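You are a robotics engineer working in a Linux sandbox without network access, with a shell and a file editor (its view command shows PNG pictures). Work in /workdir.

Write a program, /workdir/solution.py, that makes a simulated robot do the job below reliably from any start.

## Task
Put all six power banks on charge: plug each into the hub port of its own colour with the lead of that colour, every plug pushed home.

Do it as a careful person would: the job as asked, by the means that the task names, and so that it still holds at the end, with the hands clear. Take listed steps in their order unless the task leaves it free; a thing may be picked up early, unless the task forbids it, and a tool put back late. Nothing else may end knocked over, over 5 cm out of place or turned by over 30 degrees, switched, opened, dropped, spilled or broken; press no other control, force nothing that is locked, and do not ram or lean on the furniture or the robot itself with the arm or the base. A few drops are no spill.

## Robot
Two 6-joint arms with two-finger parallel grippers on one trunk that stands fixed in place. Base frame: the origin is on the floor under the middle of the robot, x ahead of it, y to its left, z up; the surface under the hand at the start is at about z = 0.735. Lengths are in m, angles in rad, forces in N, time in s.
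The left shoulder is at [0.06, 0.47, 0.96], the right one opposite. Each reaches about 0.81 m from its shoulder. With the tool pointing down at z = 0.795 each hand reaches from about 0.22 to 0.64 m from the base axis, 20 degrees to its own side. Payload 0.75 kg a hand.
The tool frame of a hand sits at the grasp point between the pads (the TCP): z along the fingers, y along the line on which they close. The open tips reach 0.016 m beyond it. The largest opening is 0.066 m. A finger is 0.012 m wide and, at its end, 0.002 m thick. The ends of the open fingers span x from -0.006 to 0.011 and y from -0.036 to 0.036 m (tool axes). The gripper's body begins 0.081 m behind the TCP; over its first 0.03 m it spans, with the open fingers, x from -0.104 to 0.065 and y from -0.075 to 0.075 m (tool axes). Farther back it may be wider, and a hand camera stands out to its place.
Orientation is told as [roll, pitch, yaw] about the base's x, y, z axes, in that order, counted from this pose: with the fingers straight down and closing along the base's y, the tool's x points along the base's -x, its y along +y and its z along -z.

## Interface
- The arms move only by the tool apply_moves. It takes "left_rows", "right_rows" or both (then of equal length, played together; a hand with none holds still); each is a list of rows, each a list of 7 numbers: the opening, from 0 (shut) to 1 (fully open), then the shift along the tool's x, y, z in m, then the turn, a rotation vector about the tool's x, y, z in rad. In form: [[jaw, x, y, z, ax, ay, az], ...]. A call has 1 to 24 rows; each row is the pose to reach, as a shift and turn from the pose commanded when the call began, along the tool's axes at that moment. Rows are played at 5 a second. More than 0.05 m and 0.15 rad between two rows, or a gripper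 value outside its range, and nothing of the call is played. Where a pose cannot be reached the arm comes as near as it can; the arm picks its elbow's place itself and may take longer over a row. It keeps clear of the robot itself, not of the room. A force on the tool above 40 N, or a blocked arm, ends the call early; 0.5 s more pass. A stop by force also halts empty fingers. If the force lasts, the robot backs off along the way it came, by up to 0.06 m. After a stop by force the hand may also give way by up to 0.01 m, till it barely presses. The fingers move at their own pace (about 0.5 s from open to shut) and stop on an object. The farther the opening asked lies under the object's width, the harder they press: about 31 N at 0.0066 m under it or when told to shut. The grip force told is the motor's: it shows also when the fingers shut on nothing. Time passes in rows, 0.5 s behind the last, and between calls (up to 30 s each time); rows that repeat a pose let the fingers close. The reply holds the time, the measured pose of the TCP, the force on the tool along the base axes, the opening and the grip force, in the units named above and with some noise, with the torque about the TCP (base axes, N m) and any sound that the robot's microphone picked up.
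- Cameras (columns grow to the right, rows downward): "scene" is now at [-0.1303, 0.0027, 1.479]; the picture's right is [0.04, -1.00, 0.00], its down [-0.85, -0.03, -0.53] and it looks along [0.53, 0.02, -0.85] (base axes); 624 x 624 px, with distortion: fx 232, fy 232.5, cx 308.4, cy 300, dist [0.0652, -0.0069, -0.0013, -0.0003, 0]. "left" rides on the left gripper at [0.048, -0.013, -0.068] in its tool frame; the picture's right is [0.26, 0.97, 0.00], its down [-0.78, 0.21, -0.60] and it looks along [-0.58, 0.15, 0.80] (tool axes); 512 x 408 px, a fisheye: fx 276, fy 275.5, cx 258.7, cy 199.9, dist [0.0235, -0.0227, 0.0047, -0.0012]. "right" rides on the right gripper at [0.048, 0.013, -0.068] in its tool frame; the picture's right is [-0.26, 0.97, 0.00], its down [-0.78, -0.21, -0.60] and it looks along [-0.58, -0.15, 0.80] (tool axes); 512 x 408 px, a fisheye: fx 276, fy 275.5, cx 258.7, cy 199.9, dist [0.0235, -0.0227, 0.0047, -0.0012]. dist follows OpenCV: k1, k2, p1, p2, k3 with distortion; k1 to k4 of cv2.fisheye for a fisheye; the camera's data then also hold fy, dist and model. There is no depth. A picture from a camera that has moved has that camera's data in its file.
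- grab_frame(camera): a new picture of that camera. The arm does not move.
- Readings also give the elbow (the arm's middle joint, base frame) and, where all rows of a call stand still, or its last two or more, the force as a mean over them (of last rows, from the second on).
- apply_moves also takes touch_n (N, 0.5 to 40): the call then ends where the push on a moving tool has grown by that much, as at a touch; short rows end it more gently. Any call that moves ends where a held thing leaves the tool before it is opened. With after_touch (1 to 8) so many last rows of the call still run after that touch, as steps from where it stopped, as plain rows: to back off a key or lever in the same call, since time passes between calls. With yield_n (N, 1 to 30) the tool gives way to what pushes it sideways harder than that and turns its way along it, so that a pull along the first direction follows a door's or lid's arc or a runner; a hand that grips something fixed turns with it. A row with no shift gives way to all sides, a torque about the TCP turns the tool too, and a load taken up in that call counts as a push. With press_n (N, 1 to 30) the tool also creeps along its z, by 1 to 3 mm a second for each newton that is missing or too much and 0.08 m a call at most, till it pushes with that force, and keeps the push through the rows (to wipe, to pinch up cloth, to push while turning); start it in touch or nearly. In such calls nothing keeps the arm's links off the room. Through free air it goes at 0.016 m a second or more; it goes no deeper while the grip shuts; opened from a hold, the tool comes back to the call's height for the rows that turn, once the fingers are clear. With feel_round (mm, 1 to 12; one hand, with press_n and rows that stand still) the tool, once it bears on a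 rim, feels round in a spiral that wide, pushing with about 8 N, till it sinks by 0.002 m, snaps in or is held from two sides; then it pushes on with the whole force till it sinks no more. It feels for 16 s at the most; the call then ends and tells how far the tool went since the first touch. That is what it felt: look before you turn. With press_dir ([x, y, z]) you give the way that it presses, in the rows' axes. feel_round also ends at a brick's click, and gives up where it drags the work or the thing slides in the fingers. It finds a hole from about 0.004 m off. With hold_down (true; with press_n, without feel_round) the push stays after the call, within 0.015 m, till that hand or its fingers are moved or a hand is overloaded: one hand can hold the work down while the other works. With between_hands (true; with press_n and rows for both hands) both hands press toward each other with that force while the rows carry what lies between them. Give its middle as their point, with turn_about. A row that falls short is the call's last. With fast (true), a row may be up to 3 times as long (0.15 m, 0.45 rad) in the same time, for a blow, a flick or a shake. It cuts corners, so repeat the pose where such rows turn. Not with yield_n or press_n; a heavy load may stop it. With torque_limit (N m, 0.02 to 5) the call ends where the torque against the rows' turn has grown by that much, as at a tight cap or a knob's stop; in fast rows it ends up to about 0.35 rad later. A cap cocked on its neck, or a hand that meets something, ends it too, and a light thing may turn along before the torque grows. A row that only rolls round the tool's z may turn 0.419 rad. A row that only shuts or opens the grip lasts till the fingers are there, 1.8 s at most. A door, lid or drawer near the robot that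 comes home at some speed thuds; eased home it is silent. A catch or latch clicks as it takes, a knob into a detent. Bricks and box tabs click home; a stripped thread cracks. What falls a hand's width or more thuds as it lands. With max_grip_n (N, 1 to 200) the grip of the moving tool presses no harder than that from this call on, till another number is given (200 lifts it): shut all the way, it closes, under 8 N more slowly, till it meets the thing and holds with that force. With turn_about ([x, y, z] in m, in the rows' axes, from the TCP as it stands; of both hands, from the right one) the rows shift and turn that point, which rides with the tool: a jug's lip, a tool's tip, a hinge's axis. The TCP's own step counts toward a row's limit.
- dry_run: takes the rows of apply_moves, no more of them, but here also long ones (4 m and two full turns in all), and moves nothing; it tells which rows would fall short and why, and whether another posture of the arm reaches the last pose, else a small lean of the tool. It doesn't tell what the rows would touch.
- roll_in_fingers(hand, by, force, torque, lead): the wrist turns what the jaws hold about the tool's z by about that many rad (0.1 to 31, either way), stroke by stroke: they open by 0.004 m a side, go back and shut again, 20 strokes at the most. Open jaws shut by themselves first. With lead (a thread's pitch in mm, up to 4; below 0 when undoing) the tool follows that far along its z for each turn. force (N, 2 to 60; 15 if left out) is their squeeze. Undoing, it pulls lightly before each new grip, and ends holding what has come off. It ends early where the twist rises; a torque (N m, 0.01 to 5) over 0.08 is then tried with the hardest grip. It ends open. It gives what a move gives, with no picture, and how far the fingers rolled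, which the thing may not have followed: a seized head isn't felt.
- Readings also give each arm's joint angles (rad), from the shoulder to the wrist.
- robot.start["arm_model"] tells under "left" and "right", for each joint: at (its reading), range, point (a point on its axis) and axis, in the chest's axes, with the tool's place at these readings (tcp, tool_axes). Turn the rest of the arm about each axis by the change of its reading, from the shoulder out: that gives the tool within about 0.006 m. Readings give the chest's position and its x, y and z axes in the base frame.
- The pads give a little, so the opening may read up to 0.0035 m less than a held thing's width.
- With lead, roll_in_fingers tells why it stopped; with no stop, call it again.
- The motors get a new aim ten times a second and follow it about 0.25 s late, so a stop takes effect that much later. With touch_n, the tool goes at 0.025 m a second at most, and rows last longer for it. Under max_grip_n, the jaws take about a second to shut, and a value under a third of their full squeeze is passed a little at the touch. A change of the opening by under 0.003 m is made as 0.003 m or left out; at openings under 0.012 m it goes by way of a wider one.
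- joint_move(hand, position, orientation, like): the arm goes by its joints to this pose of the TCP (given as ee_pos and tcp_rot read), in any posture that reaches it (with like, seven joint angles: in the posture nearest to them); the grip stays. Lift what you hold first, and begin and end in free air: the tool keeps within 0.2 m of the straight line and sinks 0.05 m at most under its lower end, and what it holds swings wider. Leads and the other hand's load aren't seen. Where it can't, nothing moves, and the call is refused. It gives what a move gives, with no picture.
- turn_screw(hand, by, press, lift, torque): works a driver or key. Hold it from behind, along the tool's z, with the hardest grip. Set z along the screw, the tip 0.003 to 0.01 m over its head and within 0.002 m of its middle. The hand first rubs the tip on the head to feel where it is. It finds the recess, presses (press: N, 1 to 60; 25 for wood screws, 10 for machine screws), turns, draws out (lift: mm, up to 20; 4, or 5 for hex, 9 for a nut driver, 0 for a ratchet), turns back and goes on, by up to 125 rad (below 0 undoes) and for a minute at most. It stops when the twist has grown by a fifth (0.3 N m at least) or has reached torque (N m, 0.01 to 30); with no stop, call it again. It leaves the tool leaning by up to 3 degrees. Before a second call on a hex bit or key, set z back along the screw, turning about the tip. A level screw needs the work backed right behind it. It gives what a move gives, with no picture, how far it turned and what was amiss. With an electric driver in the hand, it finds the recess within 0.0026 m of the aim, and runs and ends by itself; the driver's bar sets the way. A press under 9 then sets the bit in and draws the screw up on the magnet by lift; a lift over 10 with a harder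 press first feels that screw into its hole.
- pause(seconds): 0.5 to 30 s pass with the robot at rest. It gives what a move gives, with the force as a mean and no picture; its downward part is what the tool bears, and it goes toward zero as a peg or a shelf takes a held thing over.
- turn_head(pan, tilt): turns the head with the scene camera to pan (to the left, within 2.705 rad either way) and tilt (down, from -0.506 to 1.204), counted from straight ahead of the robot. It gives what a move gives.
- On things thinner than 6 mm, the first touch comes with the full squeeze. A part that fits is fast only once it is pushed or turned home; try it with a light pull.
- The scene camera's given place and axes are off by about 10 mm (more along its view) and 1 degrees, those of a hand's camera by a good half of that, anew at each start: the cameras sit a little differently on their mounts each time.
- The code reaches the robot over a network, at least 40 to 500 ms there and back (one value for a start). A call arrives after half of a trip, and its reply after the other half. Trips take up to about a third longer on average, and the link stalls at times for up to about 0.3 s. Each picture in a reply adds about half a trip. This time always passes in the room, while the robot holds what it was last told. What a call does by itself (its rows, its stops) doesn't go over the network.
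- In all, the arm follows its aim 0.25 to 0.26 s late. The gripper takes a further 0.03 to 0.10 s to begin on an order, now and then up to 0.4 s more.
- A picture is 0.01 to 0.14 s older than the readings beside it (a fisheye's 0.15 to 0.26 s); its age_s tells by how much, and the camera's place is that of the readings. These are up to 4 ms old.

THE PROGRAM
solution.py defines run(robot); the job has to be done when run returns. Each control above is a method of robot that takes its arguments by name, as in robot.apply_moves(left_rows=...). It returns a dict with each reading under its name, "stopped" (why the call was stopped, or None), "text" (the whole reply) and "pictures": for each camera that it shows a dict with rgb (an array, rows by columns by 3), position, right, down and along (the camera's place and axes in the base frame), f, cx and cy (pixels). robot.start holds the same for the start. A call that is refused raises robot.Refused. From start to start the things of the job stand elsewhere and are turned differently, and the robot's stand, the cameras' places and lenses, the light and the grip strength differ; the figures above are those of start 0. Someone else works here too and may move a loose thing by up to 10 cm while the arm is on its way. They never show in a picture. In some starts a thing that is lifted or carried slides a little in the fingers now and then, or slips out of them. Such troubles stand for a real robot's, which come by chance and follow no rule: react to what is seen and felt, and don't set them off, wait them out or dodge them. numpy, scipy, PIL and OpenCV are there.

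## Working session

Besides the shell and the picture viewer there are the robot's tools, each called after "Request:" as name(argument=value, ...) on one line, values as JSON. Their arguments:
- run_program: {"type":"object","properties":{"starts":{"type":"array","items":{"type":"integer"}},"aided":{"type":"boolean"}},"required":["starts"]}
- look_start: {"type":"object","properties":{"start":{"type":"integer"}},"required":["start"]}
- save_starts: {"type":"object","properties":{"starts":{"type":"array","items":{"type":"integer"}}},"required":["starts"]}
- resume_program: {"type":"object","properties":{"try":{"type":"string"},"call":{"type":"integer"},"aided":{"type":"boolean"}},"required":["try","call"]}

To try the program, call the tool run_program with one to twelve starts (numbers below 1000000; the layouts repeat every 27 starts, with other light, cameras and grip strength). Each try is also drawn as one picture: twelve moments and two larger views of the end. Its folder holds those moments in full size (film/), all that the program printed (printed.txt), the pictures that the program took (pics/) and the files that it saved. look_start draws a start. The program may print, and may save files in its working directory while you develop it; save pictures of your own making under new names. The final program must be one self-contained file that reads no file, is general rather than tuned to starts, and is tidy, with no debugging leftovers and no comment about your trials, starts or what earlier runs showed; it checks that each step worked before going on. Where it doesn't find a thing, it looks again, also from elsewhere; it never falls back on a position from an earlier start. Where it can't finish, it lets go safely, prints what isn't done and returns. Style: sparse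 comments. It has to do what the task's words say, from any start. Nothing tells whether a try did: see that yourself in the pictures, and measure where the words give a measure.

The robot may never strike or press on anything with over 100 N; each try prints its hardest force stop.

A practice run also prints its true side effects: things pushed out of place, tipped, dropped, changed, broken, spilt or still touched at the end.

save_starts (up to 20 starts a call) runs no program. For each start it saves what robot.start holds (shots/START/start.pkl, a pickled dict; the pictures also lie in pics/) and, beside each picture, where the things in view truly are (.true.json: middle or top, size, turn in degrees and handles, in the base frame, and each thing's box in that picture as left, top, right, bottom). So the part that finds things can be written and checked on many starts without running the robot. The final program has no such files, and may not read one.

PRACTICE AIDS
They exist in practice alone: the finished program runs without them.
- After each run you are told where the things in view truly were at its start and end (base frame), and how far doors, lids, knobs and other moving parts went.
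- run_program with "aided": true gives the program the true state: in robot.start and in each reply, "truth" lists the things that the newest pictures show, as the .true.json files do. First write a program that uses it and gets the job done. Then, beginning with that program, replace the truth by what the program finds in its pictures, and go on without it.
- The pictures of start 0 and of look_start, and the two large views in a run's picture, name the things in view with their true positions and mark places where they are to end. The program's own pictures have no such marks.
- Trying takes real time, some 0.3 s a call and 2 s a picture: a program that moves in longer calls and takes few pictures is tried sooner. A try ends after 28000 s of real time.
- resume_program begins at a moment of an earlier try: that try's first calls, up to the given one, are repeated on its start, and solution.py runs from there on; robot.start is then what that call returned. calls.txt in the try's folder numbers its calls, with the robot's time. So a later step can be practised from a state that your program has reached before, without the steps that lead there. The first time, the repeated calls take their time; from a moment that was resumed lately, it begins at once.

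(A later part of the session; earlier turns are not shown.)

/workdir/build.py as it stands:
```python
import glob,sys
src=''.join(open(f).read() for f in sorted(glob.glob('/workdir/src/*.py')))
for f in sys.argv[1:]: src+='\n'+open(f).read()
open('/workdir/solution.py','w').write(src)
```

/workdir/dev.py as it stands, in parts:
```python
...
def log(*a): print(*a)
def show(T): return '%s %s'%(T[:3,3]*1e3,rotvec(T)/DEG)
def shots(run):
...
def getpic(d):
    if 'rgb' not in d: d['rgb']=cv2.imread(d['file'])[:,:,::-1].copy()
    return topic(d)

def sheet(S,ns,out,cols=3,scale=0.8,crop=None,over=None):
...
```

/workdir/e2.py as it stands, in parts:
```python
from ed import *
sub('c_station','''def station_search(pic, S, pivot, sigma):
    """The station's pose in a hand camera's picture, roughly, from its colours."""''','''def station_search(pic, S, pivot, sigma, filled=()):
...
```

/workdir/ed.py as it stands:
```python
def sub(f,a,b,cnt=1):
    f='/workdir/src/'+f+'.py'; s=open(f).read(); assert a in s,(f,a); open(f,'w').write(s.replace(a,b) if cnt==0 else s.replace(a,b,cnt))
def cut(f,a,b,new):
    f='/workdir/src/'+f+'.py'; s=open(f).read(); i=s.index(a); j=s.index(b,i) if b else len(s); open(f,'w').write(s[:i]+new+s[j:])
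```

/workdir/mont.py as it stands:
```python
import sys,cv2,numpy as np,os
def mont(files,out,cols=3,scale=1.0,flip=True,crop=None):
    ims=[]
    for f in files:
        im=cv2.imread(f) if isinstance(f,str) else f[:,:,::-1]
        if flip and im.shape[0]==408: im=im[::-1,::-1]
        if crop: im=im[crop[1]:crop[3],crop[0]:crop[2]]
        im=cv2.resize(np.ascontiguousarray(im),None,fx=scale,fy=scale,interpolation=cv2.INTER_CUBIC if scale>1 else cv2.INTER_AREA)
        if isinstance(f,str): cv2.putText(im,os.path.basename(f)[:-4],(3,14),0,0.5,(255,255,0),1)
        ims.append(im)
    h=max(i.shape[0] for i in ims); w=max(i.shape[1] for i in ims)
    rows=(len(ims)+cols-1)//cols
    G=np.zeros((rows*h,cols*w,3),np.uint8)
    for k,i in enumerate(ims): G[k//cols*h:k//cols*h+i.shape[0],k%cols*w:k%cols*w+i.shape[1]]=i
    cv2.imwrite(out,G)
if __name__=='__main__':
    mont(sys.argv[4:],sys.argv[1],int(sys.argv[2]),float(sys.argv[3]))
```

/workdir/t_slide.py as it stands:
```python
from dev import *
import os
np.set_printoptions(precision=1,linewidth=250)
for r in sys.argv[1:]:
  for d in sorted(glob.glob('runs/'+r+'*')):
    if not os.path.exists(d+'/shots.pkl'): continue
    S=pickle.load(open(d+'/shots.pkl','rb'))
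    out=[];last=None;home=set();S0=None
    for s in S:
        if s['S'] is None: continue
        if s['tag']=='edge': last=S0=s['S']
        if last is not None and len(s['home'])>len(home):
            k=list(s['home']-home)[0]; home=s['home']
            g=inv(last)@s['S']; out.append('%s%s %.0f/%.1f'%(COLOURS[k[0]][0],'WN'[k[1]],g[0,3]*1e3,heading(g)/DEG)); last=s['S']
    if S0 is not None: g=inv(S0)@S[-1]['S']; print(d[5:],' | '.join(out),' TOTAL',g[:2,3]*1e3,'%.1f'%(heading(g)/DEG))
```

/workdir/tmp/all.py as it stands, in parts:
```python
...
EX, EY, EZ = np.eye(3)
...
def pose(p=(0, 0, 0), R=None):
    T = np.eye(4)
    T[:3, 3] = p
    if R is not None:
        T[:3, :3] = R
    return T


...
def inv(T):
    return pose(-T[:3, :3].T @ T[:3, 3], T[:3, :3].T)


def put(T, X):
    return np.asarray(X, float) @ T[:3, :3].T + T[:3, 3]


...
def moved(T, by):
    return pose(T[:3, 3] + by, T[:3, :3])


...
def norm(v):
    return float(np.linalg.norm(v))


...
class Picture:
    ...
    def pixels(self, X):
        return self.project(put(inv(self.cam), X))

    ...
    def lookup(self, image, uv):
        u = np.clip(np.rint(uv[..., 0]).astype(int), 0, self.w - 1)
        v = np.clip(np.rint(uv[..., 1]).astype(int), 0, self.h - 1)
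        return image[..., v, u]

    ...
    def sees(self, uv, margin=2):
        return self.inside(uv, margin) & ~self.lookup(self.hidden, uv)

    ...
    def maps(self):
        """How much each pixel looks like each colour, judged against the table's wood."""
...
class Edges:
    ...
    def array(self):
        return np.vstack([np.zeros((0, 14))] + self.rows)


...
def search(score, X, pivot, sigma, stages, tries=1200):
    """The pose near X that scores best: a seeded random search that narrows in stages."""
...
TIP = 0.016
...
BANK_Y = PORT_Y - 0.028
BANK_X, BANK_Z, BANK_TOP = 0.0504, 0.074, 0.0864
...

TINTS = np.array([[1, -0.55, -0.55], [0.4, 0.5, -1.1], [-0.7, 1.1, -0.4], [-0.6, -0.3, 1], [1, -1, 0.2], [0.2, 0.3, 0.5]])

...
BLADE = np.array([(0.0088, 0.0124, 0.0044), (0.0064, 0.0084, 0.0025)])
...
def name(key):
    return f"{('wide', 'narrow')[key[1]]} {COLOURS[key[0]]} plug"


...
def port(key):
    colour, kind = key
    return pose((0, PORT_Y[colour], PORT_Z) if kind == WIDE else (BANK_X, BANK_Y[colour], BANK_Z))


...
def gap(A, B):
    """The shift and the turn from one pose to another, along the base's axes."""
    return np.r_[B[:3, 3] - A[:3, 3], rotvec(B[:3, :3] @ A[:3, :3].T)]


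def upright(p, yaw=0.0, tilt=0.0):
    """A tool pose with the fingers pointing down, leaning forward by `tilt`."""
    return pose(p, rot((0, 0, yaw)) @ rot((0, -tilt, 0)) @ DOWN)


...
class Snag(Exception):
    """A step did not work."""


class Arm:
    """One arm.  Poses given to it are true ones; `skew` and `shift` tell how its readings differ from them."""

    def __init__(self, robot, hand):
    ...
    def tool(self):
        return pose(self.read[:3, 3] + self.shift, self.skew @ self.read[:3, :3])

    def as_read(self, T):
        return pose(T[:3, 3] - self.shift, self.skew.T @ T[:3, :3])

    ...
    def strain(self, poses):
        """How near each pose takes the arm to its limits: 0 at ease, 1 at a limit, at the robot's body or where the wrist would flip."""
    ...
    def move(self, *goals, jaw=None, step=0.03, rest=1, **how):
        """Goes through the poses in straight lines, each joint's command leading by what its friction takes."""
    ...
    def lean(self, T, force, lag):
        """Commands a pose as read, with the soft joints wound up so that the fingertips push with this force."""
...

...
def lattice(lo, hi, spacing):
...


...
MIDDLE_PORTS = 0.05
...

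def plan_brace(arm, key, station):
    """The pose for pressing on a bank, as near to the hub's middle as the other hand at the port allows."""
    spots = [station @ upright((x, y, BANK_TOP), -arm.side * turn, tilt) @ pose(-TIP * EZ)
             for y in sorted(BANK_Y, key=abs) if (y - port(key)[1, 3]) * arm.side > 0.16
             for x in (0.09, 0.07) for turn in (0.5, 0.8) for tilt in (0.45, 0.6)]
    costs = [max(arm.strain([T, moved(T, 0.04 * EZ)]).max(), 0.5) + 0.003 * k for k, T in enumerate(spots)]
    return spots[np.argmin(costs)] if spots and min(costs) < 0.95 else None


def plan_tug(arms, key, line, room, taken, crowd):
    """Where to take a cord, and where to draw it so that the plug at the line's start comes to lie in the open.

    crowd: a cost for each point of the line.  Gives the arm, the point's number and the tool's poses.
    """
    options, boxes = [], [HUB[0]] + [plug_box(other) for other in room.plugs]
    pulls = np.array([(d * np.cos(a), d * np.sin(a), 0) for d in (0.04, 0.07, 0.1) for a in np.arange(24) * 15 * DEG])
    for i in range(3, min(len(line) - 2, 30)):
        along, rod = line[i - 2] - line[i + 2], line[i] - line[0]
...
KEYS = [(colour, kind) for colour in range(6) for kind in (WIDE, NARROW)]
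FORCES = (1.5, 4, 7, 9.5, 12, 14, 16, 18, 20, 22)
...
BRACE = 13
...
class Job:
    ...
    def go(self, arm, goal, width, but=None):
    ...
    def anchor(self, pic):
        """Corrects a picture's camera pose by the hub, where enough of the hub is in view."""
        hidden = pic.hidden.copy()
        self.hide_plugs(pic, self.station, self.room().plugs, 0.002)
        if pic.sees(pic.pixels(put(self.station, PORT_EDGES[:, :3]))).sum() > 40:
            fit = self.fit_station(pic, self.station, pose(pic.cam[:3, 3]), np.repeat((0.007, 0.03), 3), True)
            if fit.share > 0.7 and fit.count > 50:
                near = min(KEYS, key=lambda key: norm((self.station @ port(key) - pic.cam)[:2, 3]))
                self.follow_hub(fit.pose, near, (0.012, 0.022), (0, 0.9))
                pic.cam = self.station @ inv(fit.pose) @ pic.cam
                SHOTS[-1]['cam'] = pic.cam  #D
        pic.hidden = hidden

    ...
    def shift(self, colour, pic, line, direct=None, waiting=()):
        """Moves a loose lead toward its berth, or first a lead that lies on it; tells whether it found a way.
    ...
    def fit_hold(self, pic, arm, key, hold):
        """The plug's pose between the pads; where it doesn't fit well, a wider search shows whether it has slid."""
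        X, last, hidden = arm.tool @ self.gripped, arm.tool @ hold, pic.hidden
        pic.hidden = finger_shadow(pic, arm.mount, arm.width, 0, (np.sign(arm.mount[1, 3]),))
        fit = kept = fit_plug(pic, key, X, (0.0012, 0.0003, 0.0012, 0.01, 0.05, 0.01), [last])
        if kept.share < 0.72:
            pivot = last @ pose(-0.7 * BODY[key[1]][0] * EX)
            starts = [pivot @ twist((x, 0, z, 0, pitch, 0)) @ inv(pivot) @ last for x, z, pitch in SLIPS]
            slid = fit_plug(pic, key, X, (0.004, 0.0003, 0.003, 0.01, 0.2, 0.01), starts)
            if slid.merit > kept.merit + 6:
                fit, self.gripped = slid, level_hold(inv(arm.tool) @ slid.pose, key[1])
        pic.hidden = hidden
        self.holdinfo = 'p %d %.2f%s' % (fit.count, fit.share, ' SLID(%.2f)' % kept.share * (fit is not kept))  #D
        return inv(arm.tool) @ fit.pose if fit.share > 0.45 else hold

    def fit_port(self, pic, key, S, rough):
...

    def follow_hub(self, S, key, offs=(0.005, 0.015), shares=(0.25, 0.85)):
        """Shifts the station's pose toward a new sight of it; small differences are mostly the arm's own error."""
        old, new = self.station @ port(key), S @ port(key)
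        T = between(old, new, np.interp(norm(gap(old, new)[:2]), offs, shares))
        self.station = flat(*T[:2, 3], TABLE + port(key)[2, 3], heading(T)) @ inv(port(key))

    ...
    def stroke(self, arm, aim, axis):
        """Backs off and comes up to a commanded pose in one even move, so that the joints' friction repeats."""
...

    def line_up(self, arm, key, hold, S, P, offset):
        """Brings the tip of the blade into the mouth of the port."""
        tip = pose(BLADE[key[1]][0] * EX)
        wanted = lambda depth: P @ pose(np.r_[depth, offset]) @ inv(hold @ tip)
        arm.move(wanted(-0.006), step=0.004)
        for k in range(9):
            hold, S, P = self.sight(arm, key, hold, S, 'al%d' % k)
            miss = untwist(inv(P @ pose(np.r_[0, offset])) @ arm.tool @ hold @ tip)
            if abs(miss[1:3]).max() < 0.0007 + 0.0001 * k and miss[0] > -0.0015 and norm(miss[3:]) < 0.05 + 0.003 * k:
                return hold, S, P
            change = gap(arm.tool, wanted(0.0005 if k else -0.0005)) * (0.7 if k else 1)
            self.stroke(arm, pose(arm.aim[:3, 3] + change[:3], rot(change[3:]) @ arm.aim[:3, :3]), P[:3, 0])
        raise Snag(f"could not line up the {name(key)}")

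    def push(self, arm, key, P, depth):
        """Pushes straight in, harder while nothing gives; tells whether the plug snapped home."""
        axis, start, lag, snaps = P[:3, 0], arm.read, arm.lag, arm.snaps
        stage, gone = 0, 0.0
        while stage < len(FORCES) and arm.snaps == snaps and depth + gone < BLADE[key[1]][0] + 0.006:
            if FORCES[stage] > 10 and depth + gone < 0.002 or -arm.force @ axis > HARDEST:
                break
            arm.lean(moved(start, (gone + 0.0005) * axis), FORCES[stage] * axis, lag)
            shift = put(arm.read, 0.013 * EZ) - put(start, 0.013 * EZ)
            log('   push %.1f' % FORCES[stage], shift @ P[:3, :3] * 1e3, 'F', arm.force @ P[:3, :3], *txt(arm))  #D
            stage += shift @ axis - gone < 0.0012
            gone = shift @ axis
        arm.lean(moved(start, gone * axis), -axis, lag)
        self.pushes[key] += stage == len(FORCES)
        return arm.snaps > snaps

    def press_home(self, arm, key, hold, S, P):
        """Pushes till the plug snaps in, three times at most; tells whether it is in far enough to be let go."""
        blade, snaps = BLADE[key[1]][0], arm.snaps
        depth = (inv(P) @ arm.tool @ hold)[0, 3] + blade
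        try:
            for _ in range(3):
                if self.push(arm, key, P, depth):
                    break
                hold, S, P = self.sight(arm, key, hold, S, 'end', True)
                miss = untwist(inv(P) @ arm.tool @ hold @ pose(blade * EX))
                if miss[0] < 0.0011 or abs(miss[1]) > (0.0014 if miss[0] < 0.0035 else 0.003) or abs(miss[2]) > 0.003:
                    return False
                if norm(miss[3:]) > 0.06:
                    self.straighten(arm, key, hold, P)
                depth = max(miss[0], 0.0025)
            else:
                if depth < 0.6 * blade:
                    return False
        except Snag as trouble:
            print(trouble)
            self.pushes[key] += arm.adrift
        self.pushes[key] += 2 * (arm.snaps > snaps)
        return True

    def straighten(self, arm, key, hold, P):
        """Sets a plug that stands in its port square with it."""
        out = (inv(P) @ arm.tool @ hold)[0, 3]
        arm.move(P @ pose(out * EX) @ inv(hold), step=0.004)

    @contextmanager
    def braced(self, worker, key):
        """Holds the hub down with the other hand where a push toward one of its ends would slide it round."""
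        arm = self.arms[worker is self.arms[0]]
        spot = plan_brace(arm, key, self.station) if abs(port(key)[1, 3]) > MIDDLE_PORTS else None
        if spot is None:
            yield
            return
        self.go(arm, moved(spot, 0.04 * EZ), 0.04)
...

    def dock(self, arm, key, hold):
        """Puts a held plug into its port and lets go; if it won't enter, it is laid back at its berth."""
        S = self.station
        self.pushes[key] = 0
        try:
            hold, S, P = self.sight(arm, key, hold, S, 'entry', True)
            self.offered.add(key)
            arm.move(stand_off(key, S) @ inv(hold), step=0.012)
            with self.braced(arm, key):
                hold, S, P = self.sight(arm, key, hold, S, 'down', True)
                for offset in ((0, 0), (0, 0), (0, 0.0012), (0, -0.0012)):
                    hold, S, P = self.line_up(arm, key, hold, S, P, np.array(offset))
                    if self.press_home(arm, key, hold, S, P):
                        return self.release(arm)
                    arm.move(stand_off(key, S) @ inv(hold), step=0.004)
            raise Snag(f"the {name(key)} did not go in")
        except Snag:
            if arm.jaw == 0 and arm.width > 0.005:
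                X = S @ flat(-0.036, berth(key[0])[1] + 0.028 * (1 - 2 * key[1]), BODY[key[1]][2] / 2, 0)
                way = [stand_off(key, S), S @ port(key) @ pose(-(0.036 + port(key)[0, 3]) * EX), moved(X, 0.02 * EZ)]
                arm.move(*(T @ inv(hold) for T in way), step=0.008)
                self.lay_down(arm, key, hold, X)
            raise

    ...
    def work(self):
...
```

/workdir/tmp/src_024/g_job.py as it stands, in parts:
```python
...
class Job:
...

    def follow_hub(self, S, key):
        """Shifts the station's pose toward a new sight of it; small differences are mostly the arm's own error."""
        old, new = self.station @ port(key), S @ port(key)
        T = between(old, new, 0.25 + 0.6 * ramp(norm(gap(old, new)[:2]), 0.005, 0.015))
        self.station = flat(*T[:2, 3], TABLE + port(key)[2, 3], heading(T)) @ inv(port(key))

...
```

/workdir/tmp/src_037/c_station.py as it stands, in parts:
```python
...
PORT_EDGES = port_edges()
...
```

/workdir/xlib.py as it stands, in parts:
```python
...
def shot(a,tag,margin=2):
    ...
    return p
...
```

```bash
cd /workdir; python3 - <<'E'
from ed import *
sub('d_arm','''    """A step did not work."""
''','''    """A step did not work."""


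class Turned(Snag):
    """A plug has swung round between the pads."""
''')
sub('g_job','''        return inv(arm.tool) @ fit.pose if fit.share > 0.45 else hold
''','''        if fit.share < 0.38:
            raise Turned(f"the {name(key)} has turned in the fingers")
        return inv(arm.tool) @ fit.pose if fit.share > 0.45 else hold
''')
sub('g_job','''        arm.move(wanted(-0.006), step=0.004)
        for k in range(9):''','''        lead = lambda: (arm.aim - arm.read)[:3, 3] @ P[:3, 0]
        arm.move(wanted(-0.006), step=0.004)
        free = lead()
        for k in range(9):''')
sub('g_job','''            self.stroke(arm, pose(arm.aim''','''            if lead() > free + 0.0025:
                change[:3] -= max(0, change[:3] @ P[:3, 0] + lead() - free - 0.004) * P[:3, 0]
            self.stroke(arm, pose(arm.aim''')
sub('g_job','"""Brings the tip of the blade into the mouth of the port."""','"""Brings the tip of the blade into the mouth of the port, bearing only lightly on the rim if it meets that."""')
sub('g_job','''        stage, gone = 0, 0.0
        while stage < len(FORCES) and arm.snaps == snaps and depth + gone < BLADE[key[1]][0] + 0.006:''','''        stage, gone, risen = 0, 0.0, 0.0
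        while stage < len(FORCES) and arm.snaps == snaps and depth + gone < BLADE[key[1]][0] + 0.006 and -0.003 < risen < 0.0018:''')
sub('g_job','''            gone = shift @ axis
''','''            gone, risen = shift @ axis, shift[2]
''')
sub('g_job','"""Pushes straight in, harder while nothing gives; tells whether the plug snapped home."""','"""Pushes straight in, harder while nothing gives and the plug doesn\'t buckle; tells whether it snapped home."""')
sub('g_job','''        except Snag as trouble:
            print(trouble)
            self.pushes[key] += arm.adrift''','''        except Turned:
            raise
        except Snag as trouble:
            print(trouble)
            self.pushes[key] += arm.adrift''')
cut('g_job','    @contextmanager','    def dock(','''    def bear_down(self, arm, colour, spot):
        """Presses on a bank with both fingertips; tells whether they stay on it."""
        self.go(arm, moved(spot, 0.04 * EZ), 0.04)
        spot = moved(spot, bank_offset(shot(arm, 'brace'), self.station, colour))
        arm.move(moved(spot, 0.015 * EZ), moved(spot, 0.005 * EZ), jaw=0.012, step=0.008)
        lag = arm.lag
        arm.lean(arm.as_read(spot), -4 * EZ, lag)
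        arm.lean(arm.read, -BRACE * EZ, lag)
        log('  brace', arm.hand, show(inv(self.station) @ spot @ pose(TIP * EZ)), gap(spot, arm.tool)[:3] * 1e3, arm.force)  #D
        return arm.tool[2, 3] > spot[2, 3] - 0.008

    @contextmanager
    def braced(self, worker, key):
        """Holds the hub down with the other hand where a push toward one of its ends would slide it round."""
        arm = self.arms[worker is self.arms[0]]
        plan = plan_brace(arm, key, self.station) if abs(port(key)[1, 3]) > MIDDLE_PORTS else None
        lift = lambda: arm.move(moved(arm.tool, 0.045 * EZ), step=0.008)
        try:
            for _ in range(2) if plan else ():
                if self.bear_down(arm, *plan):
                    break
                lift()
            yield
        finally:
            if plan and arm.tool[2, 3] < plan[1][2, 3] + 0.02:
                lift()

''')
cut('f_plan','def plan_brace','def plan_tug','''def plan_brace(arm, key, station):
    """The bank to press on, as near to the hub's middle as the other hand at the port allows, and the pose for it."""
    spots = [(bank, station @ upright((x, BANK_Y[bank], BANK_TOP), -arm.side * turn, tilt) @ pose(-TIP * EZ))
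             for bank in np.argsort(abs(BANK_Y)) if (BANK_Y[bank] - port(key)[1, 3]) * arm.side > 0.16
             for x in (0.09, 0.07) for turn in (0.5, 0.8) for tilt in (0.45, 0.6)]
    costs = [max(arm.strain([T, moved(T, 0.04 * EZ)]).max(), 0.5) + 0.003 * k for k, (_, T) in enumerate(spots)]
    return spots[np.argmin(costs)] if spots and min(costs) < 0.95 else None


''')
sub('c_station','TINTS = np','''def bank_offset(pic, station, colour):
    """The sideways shift from where a bank's top is expected to where a picture shows it."""
    top = lattice((0.065, BANK_Y[colour] - 0.011, BANK_TOP), (0.11, BANK_Y[colour] + 0.011, BANK_TOP), 0.002)
    shifts = np.outer(np.linspace(-0.03, 0.03, 61), station[:3, 1])
    uv = pic.pixels(put(station, top) + shifts[:, None])
    shown = np.where(pic.sees(uv), pic.lookup(pic.maps[colour], uv), 0.4).mean(1)
    return shifts[(shown - 3 * np.linalg.norm(shifts, axis=1)).argmax()]


TINTS = np''')
E
cat > t_brace2.py <<'E'
from dev import *
import re
for run in sorted(glob.glob('runs/03[57]*')):
    S=shots('/workdir/'+run); out=[]
    for l in open(run+'/printed.txt'):
        m=re.search(r'\[(\d+)\]  brace (\w+)',l)
        if not m: continue
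        v=[np.array(x.split(),float) for x in re.findall(r'\[([^\]]*)\]',l[m.end():])]
        d=S[int(m[1])]; p=getpic(d); p.cam=d['tool']@d['mount']; k=np.abs(BANK_Y*1e3-v[0][1]).argmin()
        out.append('%s%d:%.0f(%.0f)%s'%(m[2][0],k,bank_offset(p,d['S'],k)@d['S'][:3,1]*1e3,v[0][1]-BANK_Y[k]*1e3,'!'*int(v[2][2]<-5)))
    print(run[5:],*out)
E
python3 t_brace2.py
```

```text
035_start10 r3:4(7) r3:2(0) r4:4(6) r4:3(6) l0:-3(0) l1:-2(0) l1:-3(0) l2:1(0)
035_start13 r3:7(0) r3:7(0) r4:6(7) r4:7(0) l0:-3(0) l1:0(0) l1:-1(0) l2:-2(0)
035_start19 r3:0(1) r3:9(0) r4:10(10) r4:7(8) l0:-7(0)! l1:-2(0) l1:-5(0)! l2:-1(0)!
035_start23 r3:1(2) r3:2(0) r4:1(0) r4:1(0) r4:0(0) l0:2(0) l1:2(0) l1:2(0) l2:2(0)
035_start26 r3:-7(-5) r3:-6(-4) r4:-6(-4) r4:-3(0) l0:0(0) l1:0(0) l1:0(0) l2:-1(0) l2:0(0)
035_start29 r3:0(0) r3:-1(0) r4:0(0) l0:-4(0) l1:-3(0) l1:-3(0) l1:-3(0)
035_start7 r3:3(0) r3:3(0) r4:3(0) r4:3(0) l0:-2(0) l1:-2(0) l1:-3(0) l2:-1(0)
035_start8 r3:7(5) r3:8(5) r4:3(0) r4:3(3) l0:0(0) l1:0(0) l1:1(0) l2:0(0)
037_start0 r3:3(0) r3:3(0) r4:3(0) r4:3(0) l0:2(0) l1:1(0) l1:0(0) l2:0(0)
037_start1 r3:0(0) r3:1(0) r4:0(0) r4:0(0) l0:0(0) l1:2(-2) l1:3(-2) l1:2(0) l1:1(0)
037_start10 r3:6(7) r3:3(0) r4:3(6) r4:4(6) l0:-2(0) l1:-1(0) l1:-2(0) l2:0(0)
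037_start19 r3:0(1) r3:8(0) r4:9(10) r4:8(9) l0:-4(0)! l1:-2(0) l1:-4(0)! l2:4(0)! l2:3(0)!
037_start20 r3:-1(2) r3:-1(2) r4:0(1) r4:0(1) l0:-5(0) l1:-4(0) l1:-4(0) l2:-3(0)
037_start21 r3:-7(0) r3:-4(0) r4:-5(-5) r4:-4(-4) l0:29(0)! l1:6(0) l1:5(0) l2:3(0)
037_start22 r3:4(0) r3:4(0) l0:0(0) l0:0(0) l0:-1(0) l0:-1(0)
037_start3
```

```bash
cd /workdir; python3 t_slide.py 037_start21 | head -20; awk '/\[7[01][0-9]\]/{f=1} f' runs/037_start21/printed.txt | cut -c1-200 | head -24; python3 - <<'E'
from dev import *
S=shots('037_start21')
for n in S:
    if 640<n<800: print(n,S[n]['tag'],show(S[n]['S']))
sheet(S,[n for n in S if 700<n<735][-6:],'tmp/a.png',3,0.9)
E
```

```text
037_start21 rW -2/-0.2 | rN 1/0.1 | yW 0/-0.1 | yN 1/0.2 | gW 1/0.1 | gN 1/-0.1 | bW -5/-0.2 | bN 3/-0.5 | pW -3/0.5 | pN 0/-0.0 | wW -1/0.2 | wN 3/-0.2  TOTAL [-0.1  0.2] -0.1
[715]   saw wide pink plug 0.96 [ 436.4 -164.3] -25
   saw narrow pink plug 0.92 [ 412.  -220.9] -20
   saw wide white plug 0.91 [ 390.1 -268.3] -20
   saw narrow white plug 0.86 [ 378.6 -332.1] -20
   saw narrow white plug 0.20 [298.  -96.3] 65
  line pink 55 True
PLAN wide pink plug cost 0.00 right 0.45 False dock from [ -45.1 -148.6    4. ] [  0.    0.  -24.4]
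[717] mid 1.00 80 [ 417.7 -144.6  734.9] [  0.4   2.7 -20.9]
[719] near 0.83 59 [ 417.5 -144.9  733.8] [ -0.1   3.1 -21.3] 0.7
 down [-1.3 -1.9  0.5] [-4.9 -5.5  5.6]
[723] open 0.78 53 [-17.1   2.2  25.1] [  -0.1 -151.5    0.7] width 0.0148 32.8
 carried [ 5.2  9.5 -6. ] 0.0148
[726]  entry p 43 0.88 s 67 0.84 hold [-17.2  -0.1  24. ] 27.8 tip [-15.1 -69.1  11.3] [-0.8 -1.5 -1.7]
[729]  brace left [ 90.  126.   86.4] [ 38.3 150.   -8.8] [ -6.7   1.2 -15.1] [ 1.8 -1.9 12.7]
[732]  down  p 41 0.84 s 70 0.97 hold [-17.   -0.2  23.8] 27.9 tip [-18.2   1.8  -3.5] [-1.   0.8 -1.6]
[734]  al0   p 46 0.94 s 62 0.95 hold [-17.   -0.2  24. ] 28.2 tip [-8.9 -5.1 -4.7] [-0.7  0.7 -0.6]
[736]  al1   p 44 0.90 s 89 0.94 hold [-17.2  -0.1  23.8] 27.3 tip [ 0.5  1.9 11.3] [ 0.8 -1.4  1. ]
[738]  al2   p 44 0.90 s 75 0.96 hold [-16.9  -0.2  24. ] 28.7 tip [0.1 0.7 3.2] [ 0.5  0.9 -0.3]
[740]  al3   p 40 0.82 s 70 0.97 hold [-16.9  -0.2  24.1] 28.8 tip [ 0.9 -1.1  0.7] [ 0.   0.5 -0.3]
[742]  al4   p 45 0.92 s 69 0.97 hold [-16.6  -0.2  24.6] 30.3 tip [-0.3 -0.8  0. ] [-0.1  1.3 -0.1]
   push 1.5 [ 1.1  0.1 -0.2] F [ -8.2 -10.2   2.9]
   push 4.0 [ 2.6  0.4 -0.3] F [-11.3 -11.2   3.4]
   push 4.0 [ 3.   0.5 -0.2] F [-13.1 -11.1   3.9]
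   push 7.0 [ 3.5 -0.1  0. ] F [-15.5  -9.    5.1]
652 glance [461.218   2.572 735.   ] [0.    0.    0.929]
654 hover [483.16  -16.169 735.   ] [ 0.     0.    -0.618]
682 glance [483.16  -16.169 735.   ] [ 0.     0.    -0.618]
684 glance [483.09  -16.133 735.   ] [ 0.     0.    -0.615]
686 glance [483.09  -16.133 735.   ] [ 0.     0.    -0.615]
688 hover [483.09  -16.133 735.   ] [ 0.     0.    -0.615]
715 glance [483.09  -16.133 735.   ] [ 0.     0.    -0.615]
717 mid [483.09  -16.133 735.   ] [ 0.     0.    -0.615]
719 near [483.09  -16.133 735.   ] [ 0.     0.    -0.615]
723 open [483.09  -16.133 735.   ] [ 0.     0.    -0.615]
726 entry [483.09  -16.133 735.   ] [ 0.     0.    -0.615]
729 brace [483.09  -16.133 735.   ] [ 0.     0.    -0.615]
732 down [483.09  -16.133 735.   ] [ 0.     0.    -0.615]
734 al0 [483.09  -16.133 735.   ] [ 0.     0.    -0.615]
736 al1 [483.09  -16.133 735.   ] [ 0.     0.    -0.615]
738 al2 [483.09  -16.133 735.   ] [ 0.     0.    -0.615]
740 al3 [483.09  -16.133 735.   ] [ 0.     0.    -0.615]
742 al4 [483.09  -16.133 735.   ] [ 0.     0.    -0.615]
757 seat [483.09  -16.133 735.   ] [ 0.     0.    -0.615]
761 glance [458.231   3.448 735.   ] [0.    0.    1.435]
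763 mid [458.231   3.448 735.   ] [0.    0.    1.435]
765 near [458.231   3.448 735.   ] [0.    0.    1.435]
770 open [458.231   3.448 735.   ] [0.    0.    1.435]
773 entry [458.231   3.448 735.   ] [0.    0.    1.435]
776 brace [458.231   3.448 735.   ] [0.    0.    1.435]
779 down [458.231   3.448 735.   ] [0.    0.    1.435]
781 al0 [458.231   3.448 735.   ] [0.    0.    1.435]
783 al1 [458.231   3.448 735.   ] [0.    0.    1.435]
797 seat [458.231   3.448 735.   ] [0.    0.    1.435]
```

View /workdir/tmp/a.png

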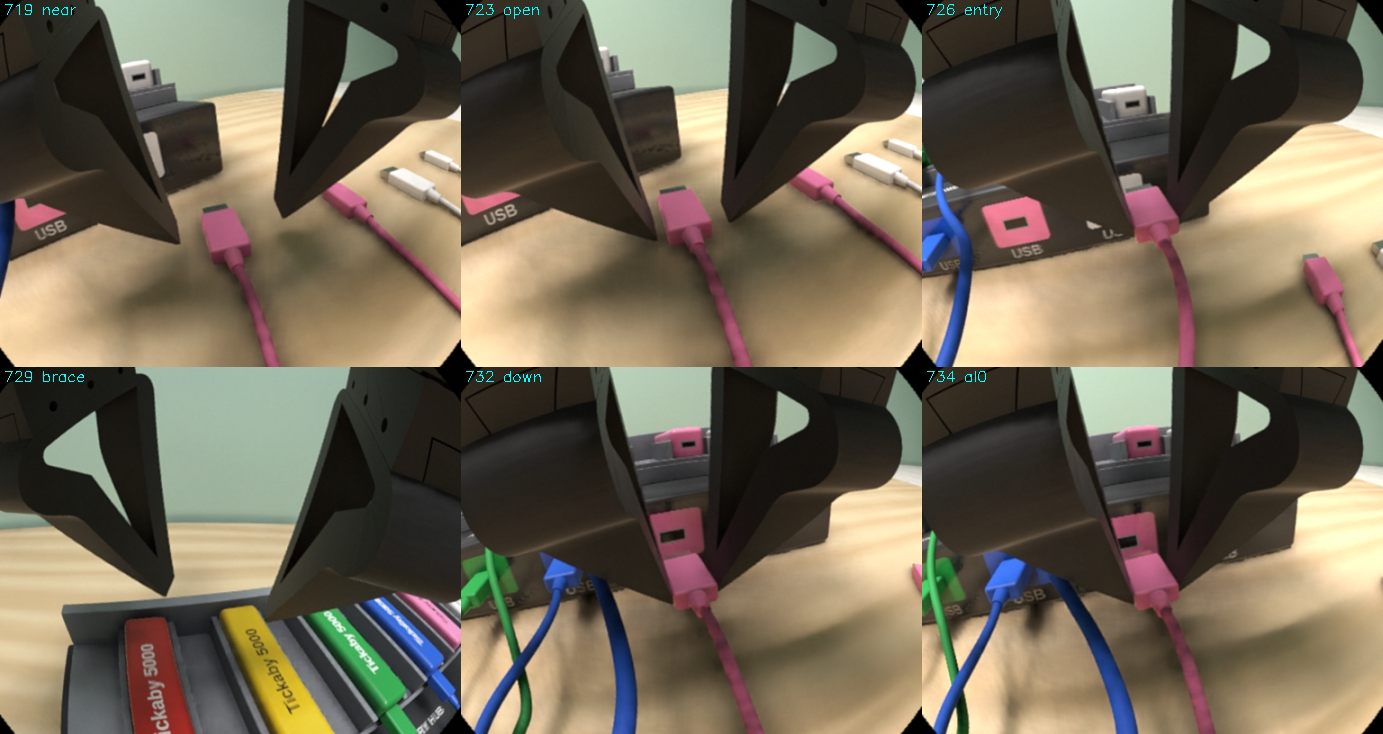

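```bash
cd /workdir; cat src/b_fit.py; sed -n 45,110p src/c_station.py; python3 - <<'E'
from dev import *
S=shots('037_start21')
d=S[652]; print(show(d['tool']))
def over(d,p,im):
    for cam,col in ((d['tool']@d['mount'],(255,255,0)),):
        p.cam=cam
        for u,v in p.pixels(put(d['S'],PORT_EDGES[:,:3])): cv2.circle(im,(int(u),int(v)),1,col,-1)
    for u,v in p.pixels(put(S[654]['S'],PORT_EDGES[:,:3])): cv2.circle(im,(int(u),int(v)),1,(255,0,0),-1)
    return im
sheet(S,[652],'tmp/a.png',1,2.5,over=over)
E
```

```text
# ---------------------------------------------------------------- fitting models to pictures

class Edges:
    """Points on a model's edges: place, way along, way out, and the colour mix that drops outward (zero: any)."""

    def __init__(self):
        self.rows = []

    def add(self, a, b, count, out, tint=(0, 0, 0), group=0, part=0):
        a, b = np.asarray(a, float), np.asarray(b, float)
        rows = np.tile([*a, *((b - a) / norm(b - a)), *out, *tint, group, part], (count, 1))
        rows[:, :3] += np.outer((np.arange(count) + 0.5) / count, b - a)
        self.rows.append(rows)

    def add_box(self, eye, lo, hi, radius, spacing, tint, group, part=0, lit=False):
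        """The outline of a box with rounded edges; if `lit`, only its top face shows the tint."""
        lo, hi = np.add(lo, radius), np.subtract(hi, radius)
        for k, along in enumerate(np.eye(3)):
            i, j = (k + 1) % 3, (k + 2) % 3
            for a, b in ((-1, -1), (-1, 1), (1, -1), (1, 1)):
                p, corner = lo.copy(), np.zeros(3)
                p[i], p[j], corner[i], corner[j] = (hi if a > 0 else lo)[i], (hi if b > 0 else lo)[j], a, b
                ray = eye - p
                facing = corner * ray > radius
                out = np.zeros(3)
                out[i], out[j] = -ray[j], ray[i]
                out /= norm(out)
                ends, count = np.array([p, p + (hi[k] - lo[k]) * along]), max(2, round((hi[k] - lo[k]) / spacing))
                if facing.sum() == 1:
                    out *= np.sign(out @ corner)
                    if not lit or facing[2] and corner[2] > 0:
                        self.add(*ends + radius * out, count, out, tint, group, part)
                    elif abs(out) @ (~facing * (hi - lo)) > 0.003:
                        self.add(*ends + radius * out, count, out, (0, 0, 0), group, part)
                elif lit and facing.sum() == 2 and corner[2] > 0:
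                    self.add(*ends + radius * corner / 2 ** 0.5, count, -out * np.sign(out[2]), tint, group, part)

    def array(self):
        return np.vstack([np.zeros((0, 14))] + self.rows)


def find_edges(pic, uv, normal, tint, reach):
    s = np.arange(-reach - 2, reach + 2.01, 0.5)
    q = (uv[:, None] + s[None, :, None] * normal[:, None]).astype(np.float32)
    slope = -2 * gaussian_filter1d(cv2.remap(pic.rgb, q[..., 0], q[..., 1], cv2.INTER_CUBIC), 1.3, axis=1, order=1, mode="nearest")
    f = np.where(tint.any(1)[:, None], (slope * tint[:, None]).sum(-1), np.linalg.norm(slope, axis=-1) / 1.5)
    a, b, c = f[:, 3:-5], f[:, 4:-4], f[:, 5:-3]
    rank = np.where((b >= a) & (b > c), np.maximum(b, 0) ** 0.7 * np.exp(-0.6 * (s[4:-4] / reach) ** 2), 0)
    i, k = np.arange(len(uv)), rank.argmax(1)
    a, b, c = a[i, k], b[i, k], c[i, k]
    found = rank[i, k] > 0
    return s[k + 4] + found * 0.25 * (a - c) / np.minimum(a - 2 * b + c, -1e-6), found * ramp(b, 2.0, 8.0)


class Fit:
    """Moves a model from the pose X, by a twist about `pivot` with the spread `sigma`, till its edges lie on the pictures'.

    views: (picture, camera pose, function giving the visible edges for the model's pose in the camera).
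    slack: (part, direction, spread) for parts that may shift by themselves.  Each group of edges may grow a little.
    """

    def __init__(self, views, X, pivot, sigma, reaches, start=None, slack=(), groups=0, grow=0.3):
        n = 6 + len(slack)
        sigma = np.r_[sigma, [s[2] for s in slack], [grow] * groups]
        x = np.zeros(len(sigma))
        if start is not None:
            x[:6] = untwist(inv(pivot) @ start @ inv(X) @ pivot)
        placed = lambda x: pivot @ twist(x) @ inv(pivot) @ X
        self.share, self.count = 0.0, 0
        self.good, self.used = np.zeros(0, bool), np.zeros((0, 14))
        for reach in reaches:
            J, r, w, used = [], [], [], []
            for pic, cam, edges_of in views:
                M = inv(cam) @ placed(x)
                E = edges_of(M)
                ways = np.array([np.outer(E[:, 13] == part, way) for part, way, _ in slack]).reshape(len(slack), len(E), 3)
                P = put(M, E[:, :3] + np.tensordot(x[6:n], ways, 1))
                seen = pic.sees(pic.project(P), 3)
                if not seen.any():
                    continue
                E, P, ways = E[seen], P[seen], ways[:, seen]
                uv = pic.project(P)
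                D = np.stack([(pic.project(P + 1e-5 * e) - uv) / 1e-5 for e in np.eye(3)], -1)
                t = np.einsum("nij,nj->ni", D, E[:, 3:6] @ M[:3, :3].T)
                normal = t[:, ::-1] * (1, -1) / np.linalg.norm(t, axis=1, keepdims=True)
                g = np.einsum("ni,nij->nj", normal, D)
                side = np.where((g * (E[:, 6:9] @ M[:3, :3].T)).sum(1) < 0, -1.0, 1.0)[:, None]
                normal, g = normal * side, g * side
                grown = E[:, 12:13] == np.arange(1, groups + 1)
                shift, weight = find_edges(pic, uv + normal * (grown @ x[n:])[:, None], normal, E[:, 9:12], reach)
                F = inv(cam) @ pivot
                arm = P - put(F, x[:3])
                J.append(np.hstack([g @ F[:3, :3], np.cross(arm, g) @ F[:3, :3], np.einsum("knj,nj->nk", ways, g @ M[:3, :3]), grown]))
                r.append(shift), w.append(weight), used.append(E)
            if not J:
                break
            J, r, w, self.used = np.vstack(J), np.concatenate(r), np.concatenate(w), np.vstack(used)
            step, scale = np.zeros(len(x)), max(0.3 * reach, 0.4)
            for k in range(8):
                W = w / (1 + ((r - J @ step) / (scale * (1 + 3 * 0.4 ** k))) ** 2) ** 2 / (1.5 * scale) ** 2
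                H = J.T @ (W[:, None] * J) + np.diag(sigma ** -2.0)
                step = np.linalg.solve(H, J.T @ (W * r) - x / sigma ** 2)
            x = x + step
            self.left = r - J @ step
            self.good = (abs(self.left) < 0.8) & (w > 0.3)
            self.count, self.share = int(self.good.sum()), float(self.good.mean())
        self.x, self.pose = x, placed(x)
        self.slack, self.merit = x[6:n], self.count - 0.5 * (len(self.good) - self.count) - 0.5 * norm(x / sigma) ** 2


def twists(x):
    T = np.tile(np.eye(4), (len(x), 1, 1))
    T[:, :3, :3], T[:, :3, 3] = Rotation.from_rotvec(x[:, 3:]).as_matrix(), x[:, :3]
    return T


def search(score, X, pivot, sigma, stages, tries=1200):
    """The pose near X that scores best: a seeded random search that narrows in stages."""
    rng = np.random.default_rng(1)
    x = rng.normal(size=(4 * tries, 6)) * sigma
    x[0] = 0
    for k, stage in enumerate(stages):
        T = pivot @ twists(x) @ (inv(pivot) @ X)
        value = score(T, stage) - 0.002 * ((x / sigma) ** 2).sum(1)
        top = np.argsort(-value)[:tries // 20]
        best = T[top[0]], value[top[0]]
        elite = x[top]
        jitter = (elite[rng.integers(len(top), size=tries)] - elite[rng.integers(len(top), size=tries)]) * rng.uniform(0, 0.7, (tries, 1))
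        x = elite[(len(top) * rng.random(tries) ** 2).astype(int)] + jitter + rng.normal(size=(tries, 6)) * sigma * 0.2 * 0.7 ** k
        x[:len(top)] = elite
    return best


def put_all(T, X):
    return np.einsum("kij,nj->kni", T[:, :3, :3], X, optimize=True) + T[:, None, :3, 3]


def port_edges():
    E = Edges()
    for k in range(6):
        for centre, half, counts, cut, sign, group, part in (
                ((0, PORT_Y[k], PORT_Z), (0.017, 0.0137), (9, 7), 0.003, 1, 1, 0),
                ((-0.0003, PORT_Y[k], PORT_Z), (0.0073, 0.0034), (5, 2), 0.001, -1, 2 + k, 0),
                ((BANK_X, BANK_Y[k], BANK_Z), (0.0053, 0.0025), (4, 2), 0.0008, -1, 8 + k, 1 + k)):
            for out, along, a, b, count in ((EZ, EY, half[1], half[0], counts[0]), (EY, EZ, half[0], half[1], counts[1])):
                for side in (1, -1):
                    mid = centre + side * a * out
                    E.add(mid - (b - cut) * along, mid + (b - cut) * along, count, side * out, sign * TINTS[k], group, part)
    return E.array()


PORT_EDGES = port_edges()


def station_edges(M, shifts, filled):
    """The edges of the patches, of the ports that aren't filled, of the banks and of the hub's front corners."""
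    eye, banks, hub = inv(M)[:3, 3], Edges(), Edges()
    ray = PORT_EDGES[:, :3] - eye
    ports = PORT_EDGES[(ray[:, 0] > 0.25 * np.linalg.norm(ray, axis=1)) & ~np.isin(PORT_EDGES[:, 12], [2 + 6 * kind + k for k, kind in filled])]
    for k in np.flatnonzero(abs(BANK_Y - eye[1]) < 0.13):
        banks.add_box(eye, (BANK_X, BANK_Y[k] - 0.0115, 0.05), (0.146, BANK_Y[k] + 0.0115, BANK_TOP), 0.0033, 0.007, TINTS[k], 14, 1 + k)
    hub.add_box(eye, (0, -0.185, 0), (0.16, 0.185, 0.05), 0.0025, 0.005, (-0.33, -0.33, -0.33), 15)
    banks, hub = banks.array(), hub.array()
    E = np.vstack([ports, banks[(banks[:, 2] > 0.081) | (banks[:, 2] > 0.072) & (banks[:, 0] < 0.06)],
                   hub[(hub[:, 0] < 0.035) & (abs(hub[:, 4]) < 0.1) & (hub[:, 2] > 0.003)]])
    E[:, 1] += np.r_[0, shifts][E[:, 13].astype(int)]
    return E


def station_search(pic, S, pivot, sigma, filled=()):
    """The station's pose in a hand camera's picture, roughly, from its colours and those of the plugs in it."""
    spots, colour, sign = [], [], []
    for k in range(6):
        on = [(0, PORT_Y[k] + y, PORT_Z + z) for y, z in ((-0.012, 0.009), (0.012, 0.009), (-0.012, -0.009), (0.012, -0.009))]
        on += [(BANK_X, BANK_Y[k] + y, BANK_Z + 0.007) for y in (-0.007, 0.007)] + [(x, BANK_Y[k], BANK_TOP) for x in (0.06, 0.138)]
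        off = [(0, PORT_Y[k] + y, PORT_Z + z) for y, z in ((-0.023, 0), (0.023, 0), (0, 0.02))]
        off += [(BANK_X - 0.003, BANK_Y[k], BANK_Z - 0.018)]
        on += [put(port(key), (x, 0, 0.002)) for key in filled if key[0] == k for x in (-0.006, -0.02)]
        spots, colour, sign = spots + on + off, colour + [k] * len(on + off), sign + [1] * len(on) + [-0.5] * len(off)
    spots, colour, sign = np.array(spots), np.array(colour), np.array(sign)
    maps = {k: np.array([cv2.GaussianBlur(m, (0, 0), k) ** (0.5 if k > 3 else 1) for m in pic.maps]) for k in (9, 5, 2)}

    def score(T, k):
        uv = pic.project(put_all(inv(pic.cam) @ T, spots))
        u, v = np.clip(np.rint(uv[..., 0]).astype(int), 0, pic.w - 1), np.clip(np.rint(uv[..., 1]).astype(int), 0, pic.h - 1)
        value = np.where(pic.sees(uv), maps[k][colour, v, u], 0.3)
        return (value * (sign if k < 9 else sign > 0)).sum(1) / 48

    return search(score, S, pivot, sigma, (9, 9, 5, 5, 5, 2, 2, 2))
[ 439.503 -321.229  904.223] [   0.029 -179.816   -1.297]
```

View /workdir/tmp/a.png

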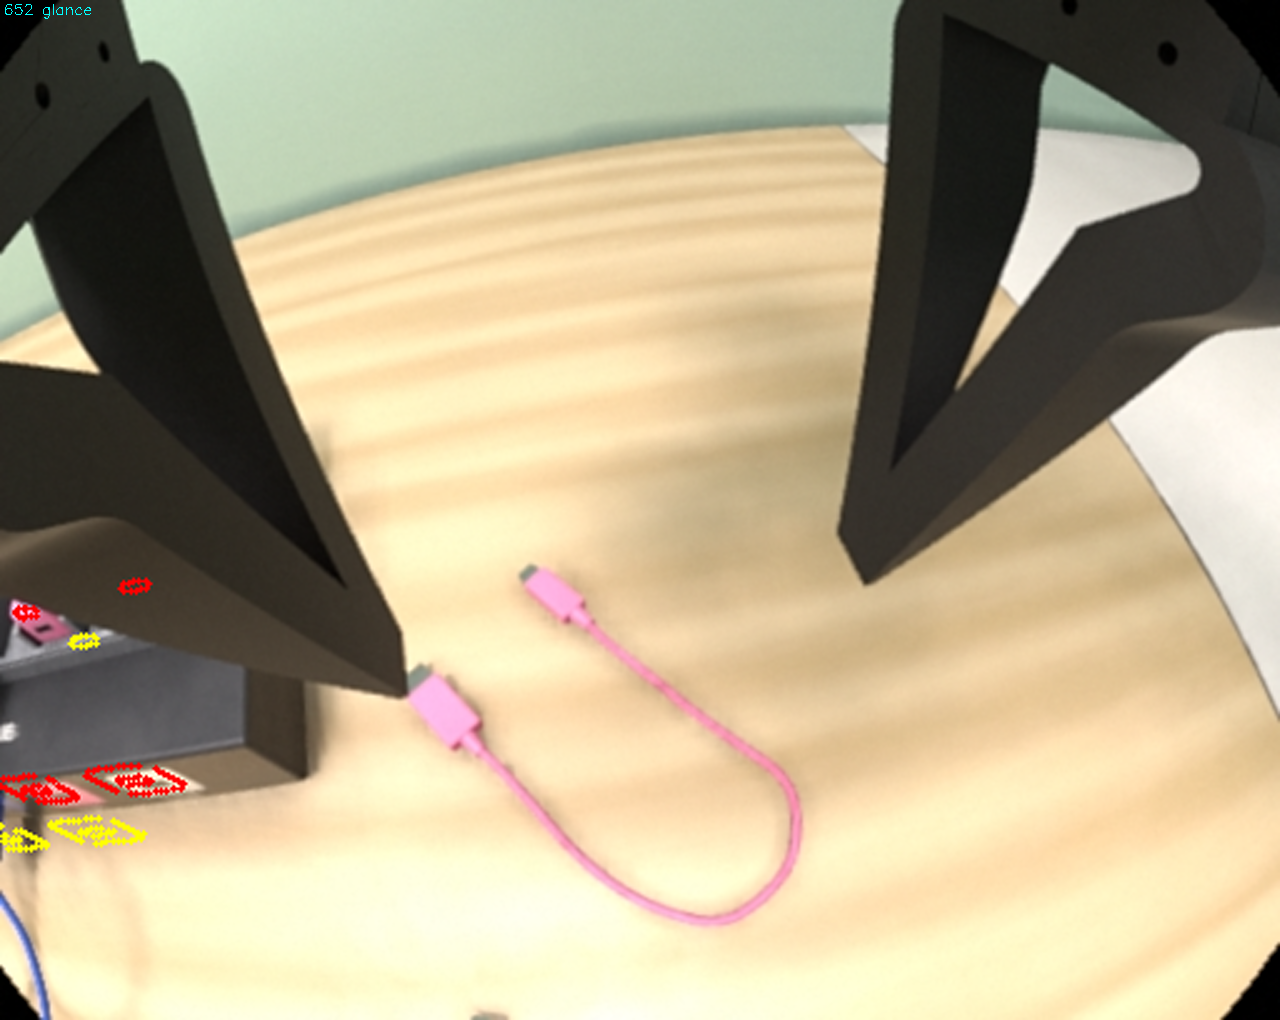

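```bash
cd /workdir; python3 - <<'E'
from ed import *
sub('g_job','''                near = min(KEYS, key=lambda key: norm((self.station @ port(key) - pic.cam)[:2, 3]))
                self.follow_hub(fit.pose, near, (0.012, 0.022), (0, 0.9))
''','')
sub('g_job','def follow_hub(self, S, key, offs=(0.005, 0.015), shares=(0.25, 0.85)):','def follow_hub(self, S, key):')
sub('g_job','np.interp(norm(gap(old, new)[:2]), offs, shares)','np.interp(norm(gap(old, new)[:2]), (0.005, 0.015), (0.25, 0.85))')
E
python3 build.py xlib.py; python3 lint.py
```

```text
undefined {}
unused ['SCENE', 'rays', 'run', 'MM']
set only ['used', 'x']
no attr []
```

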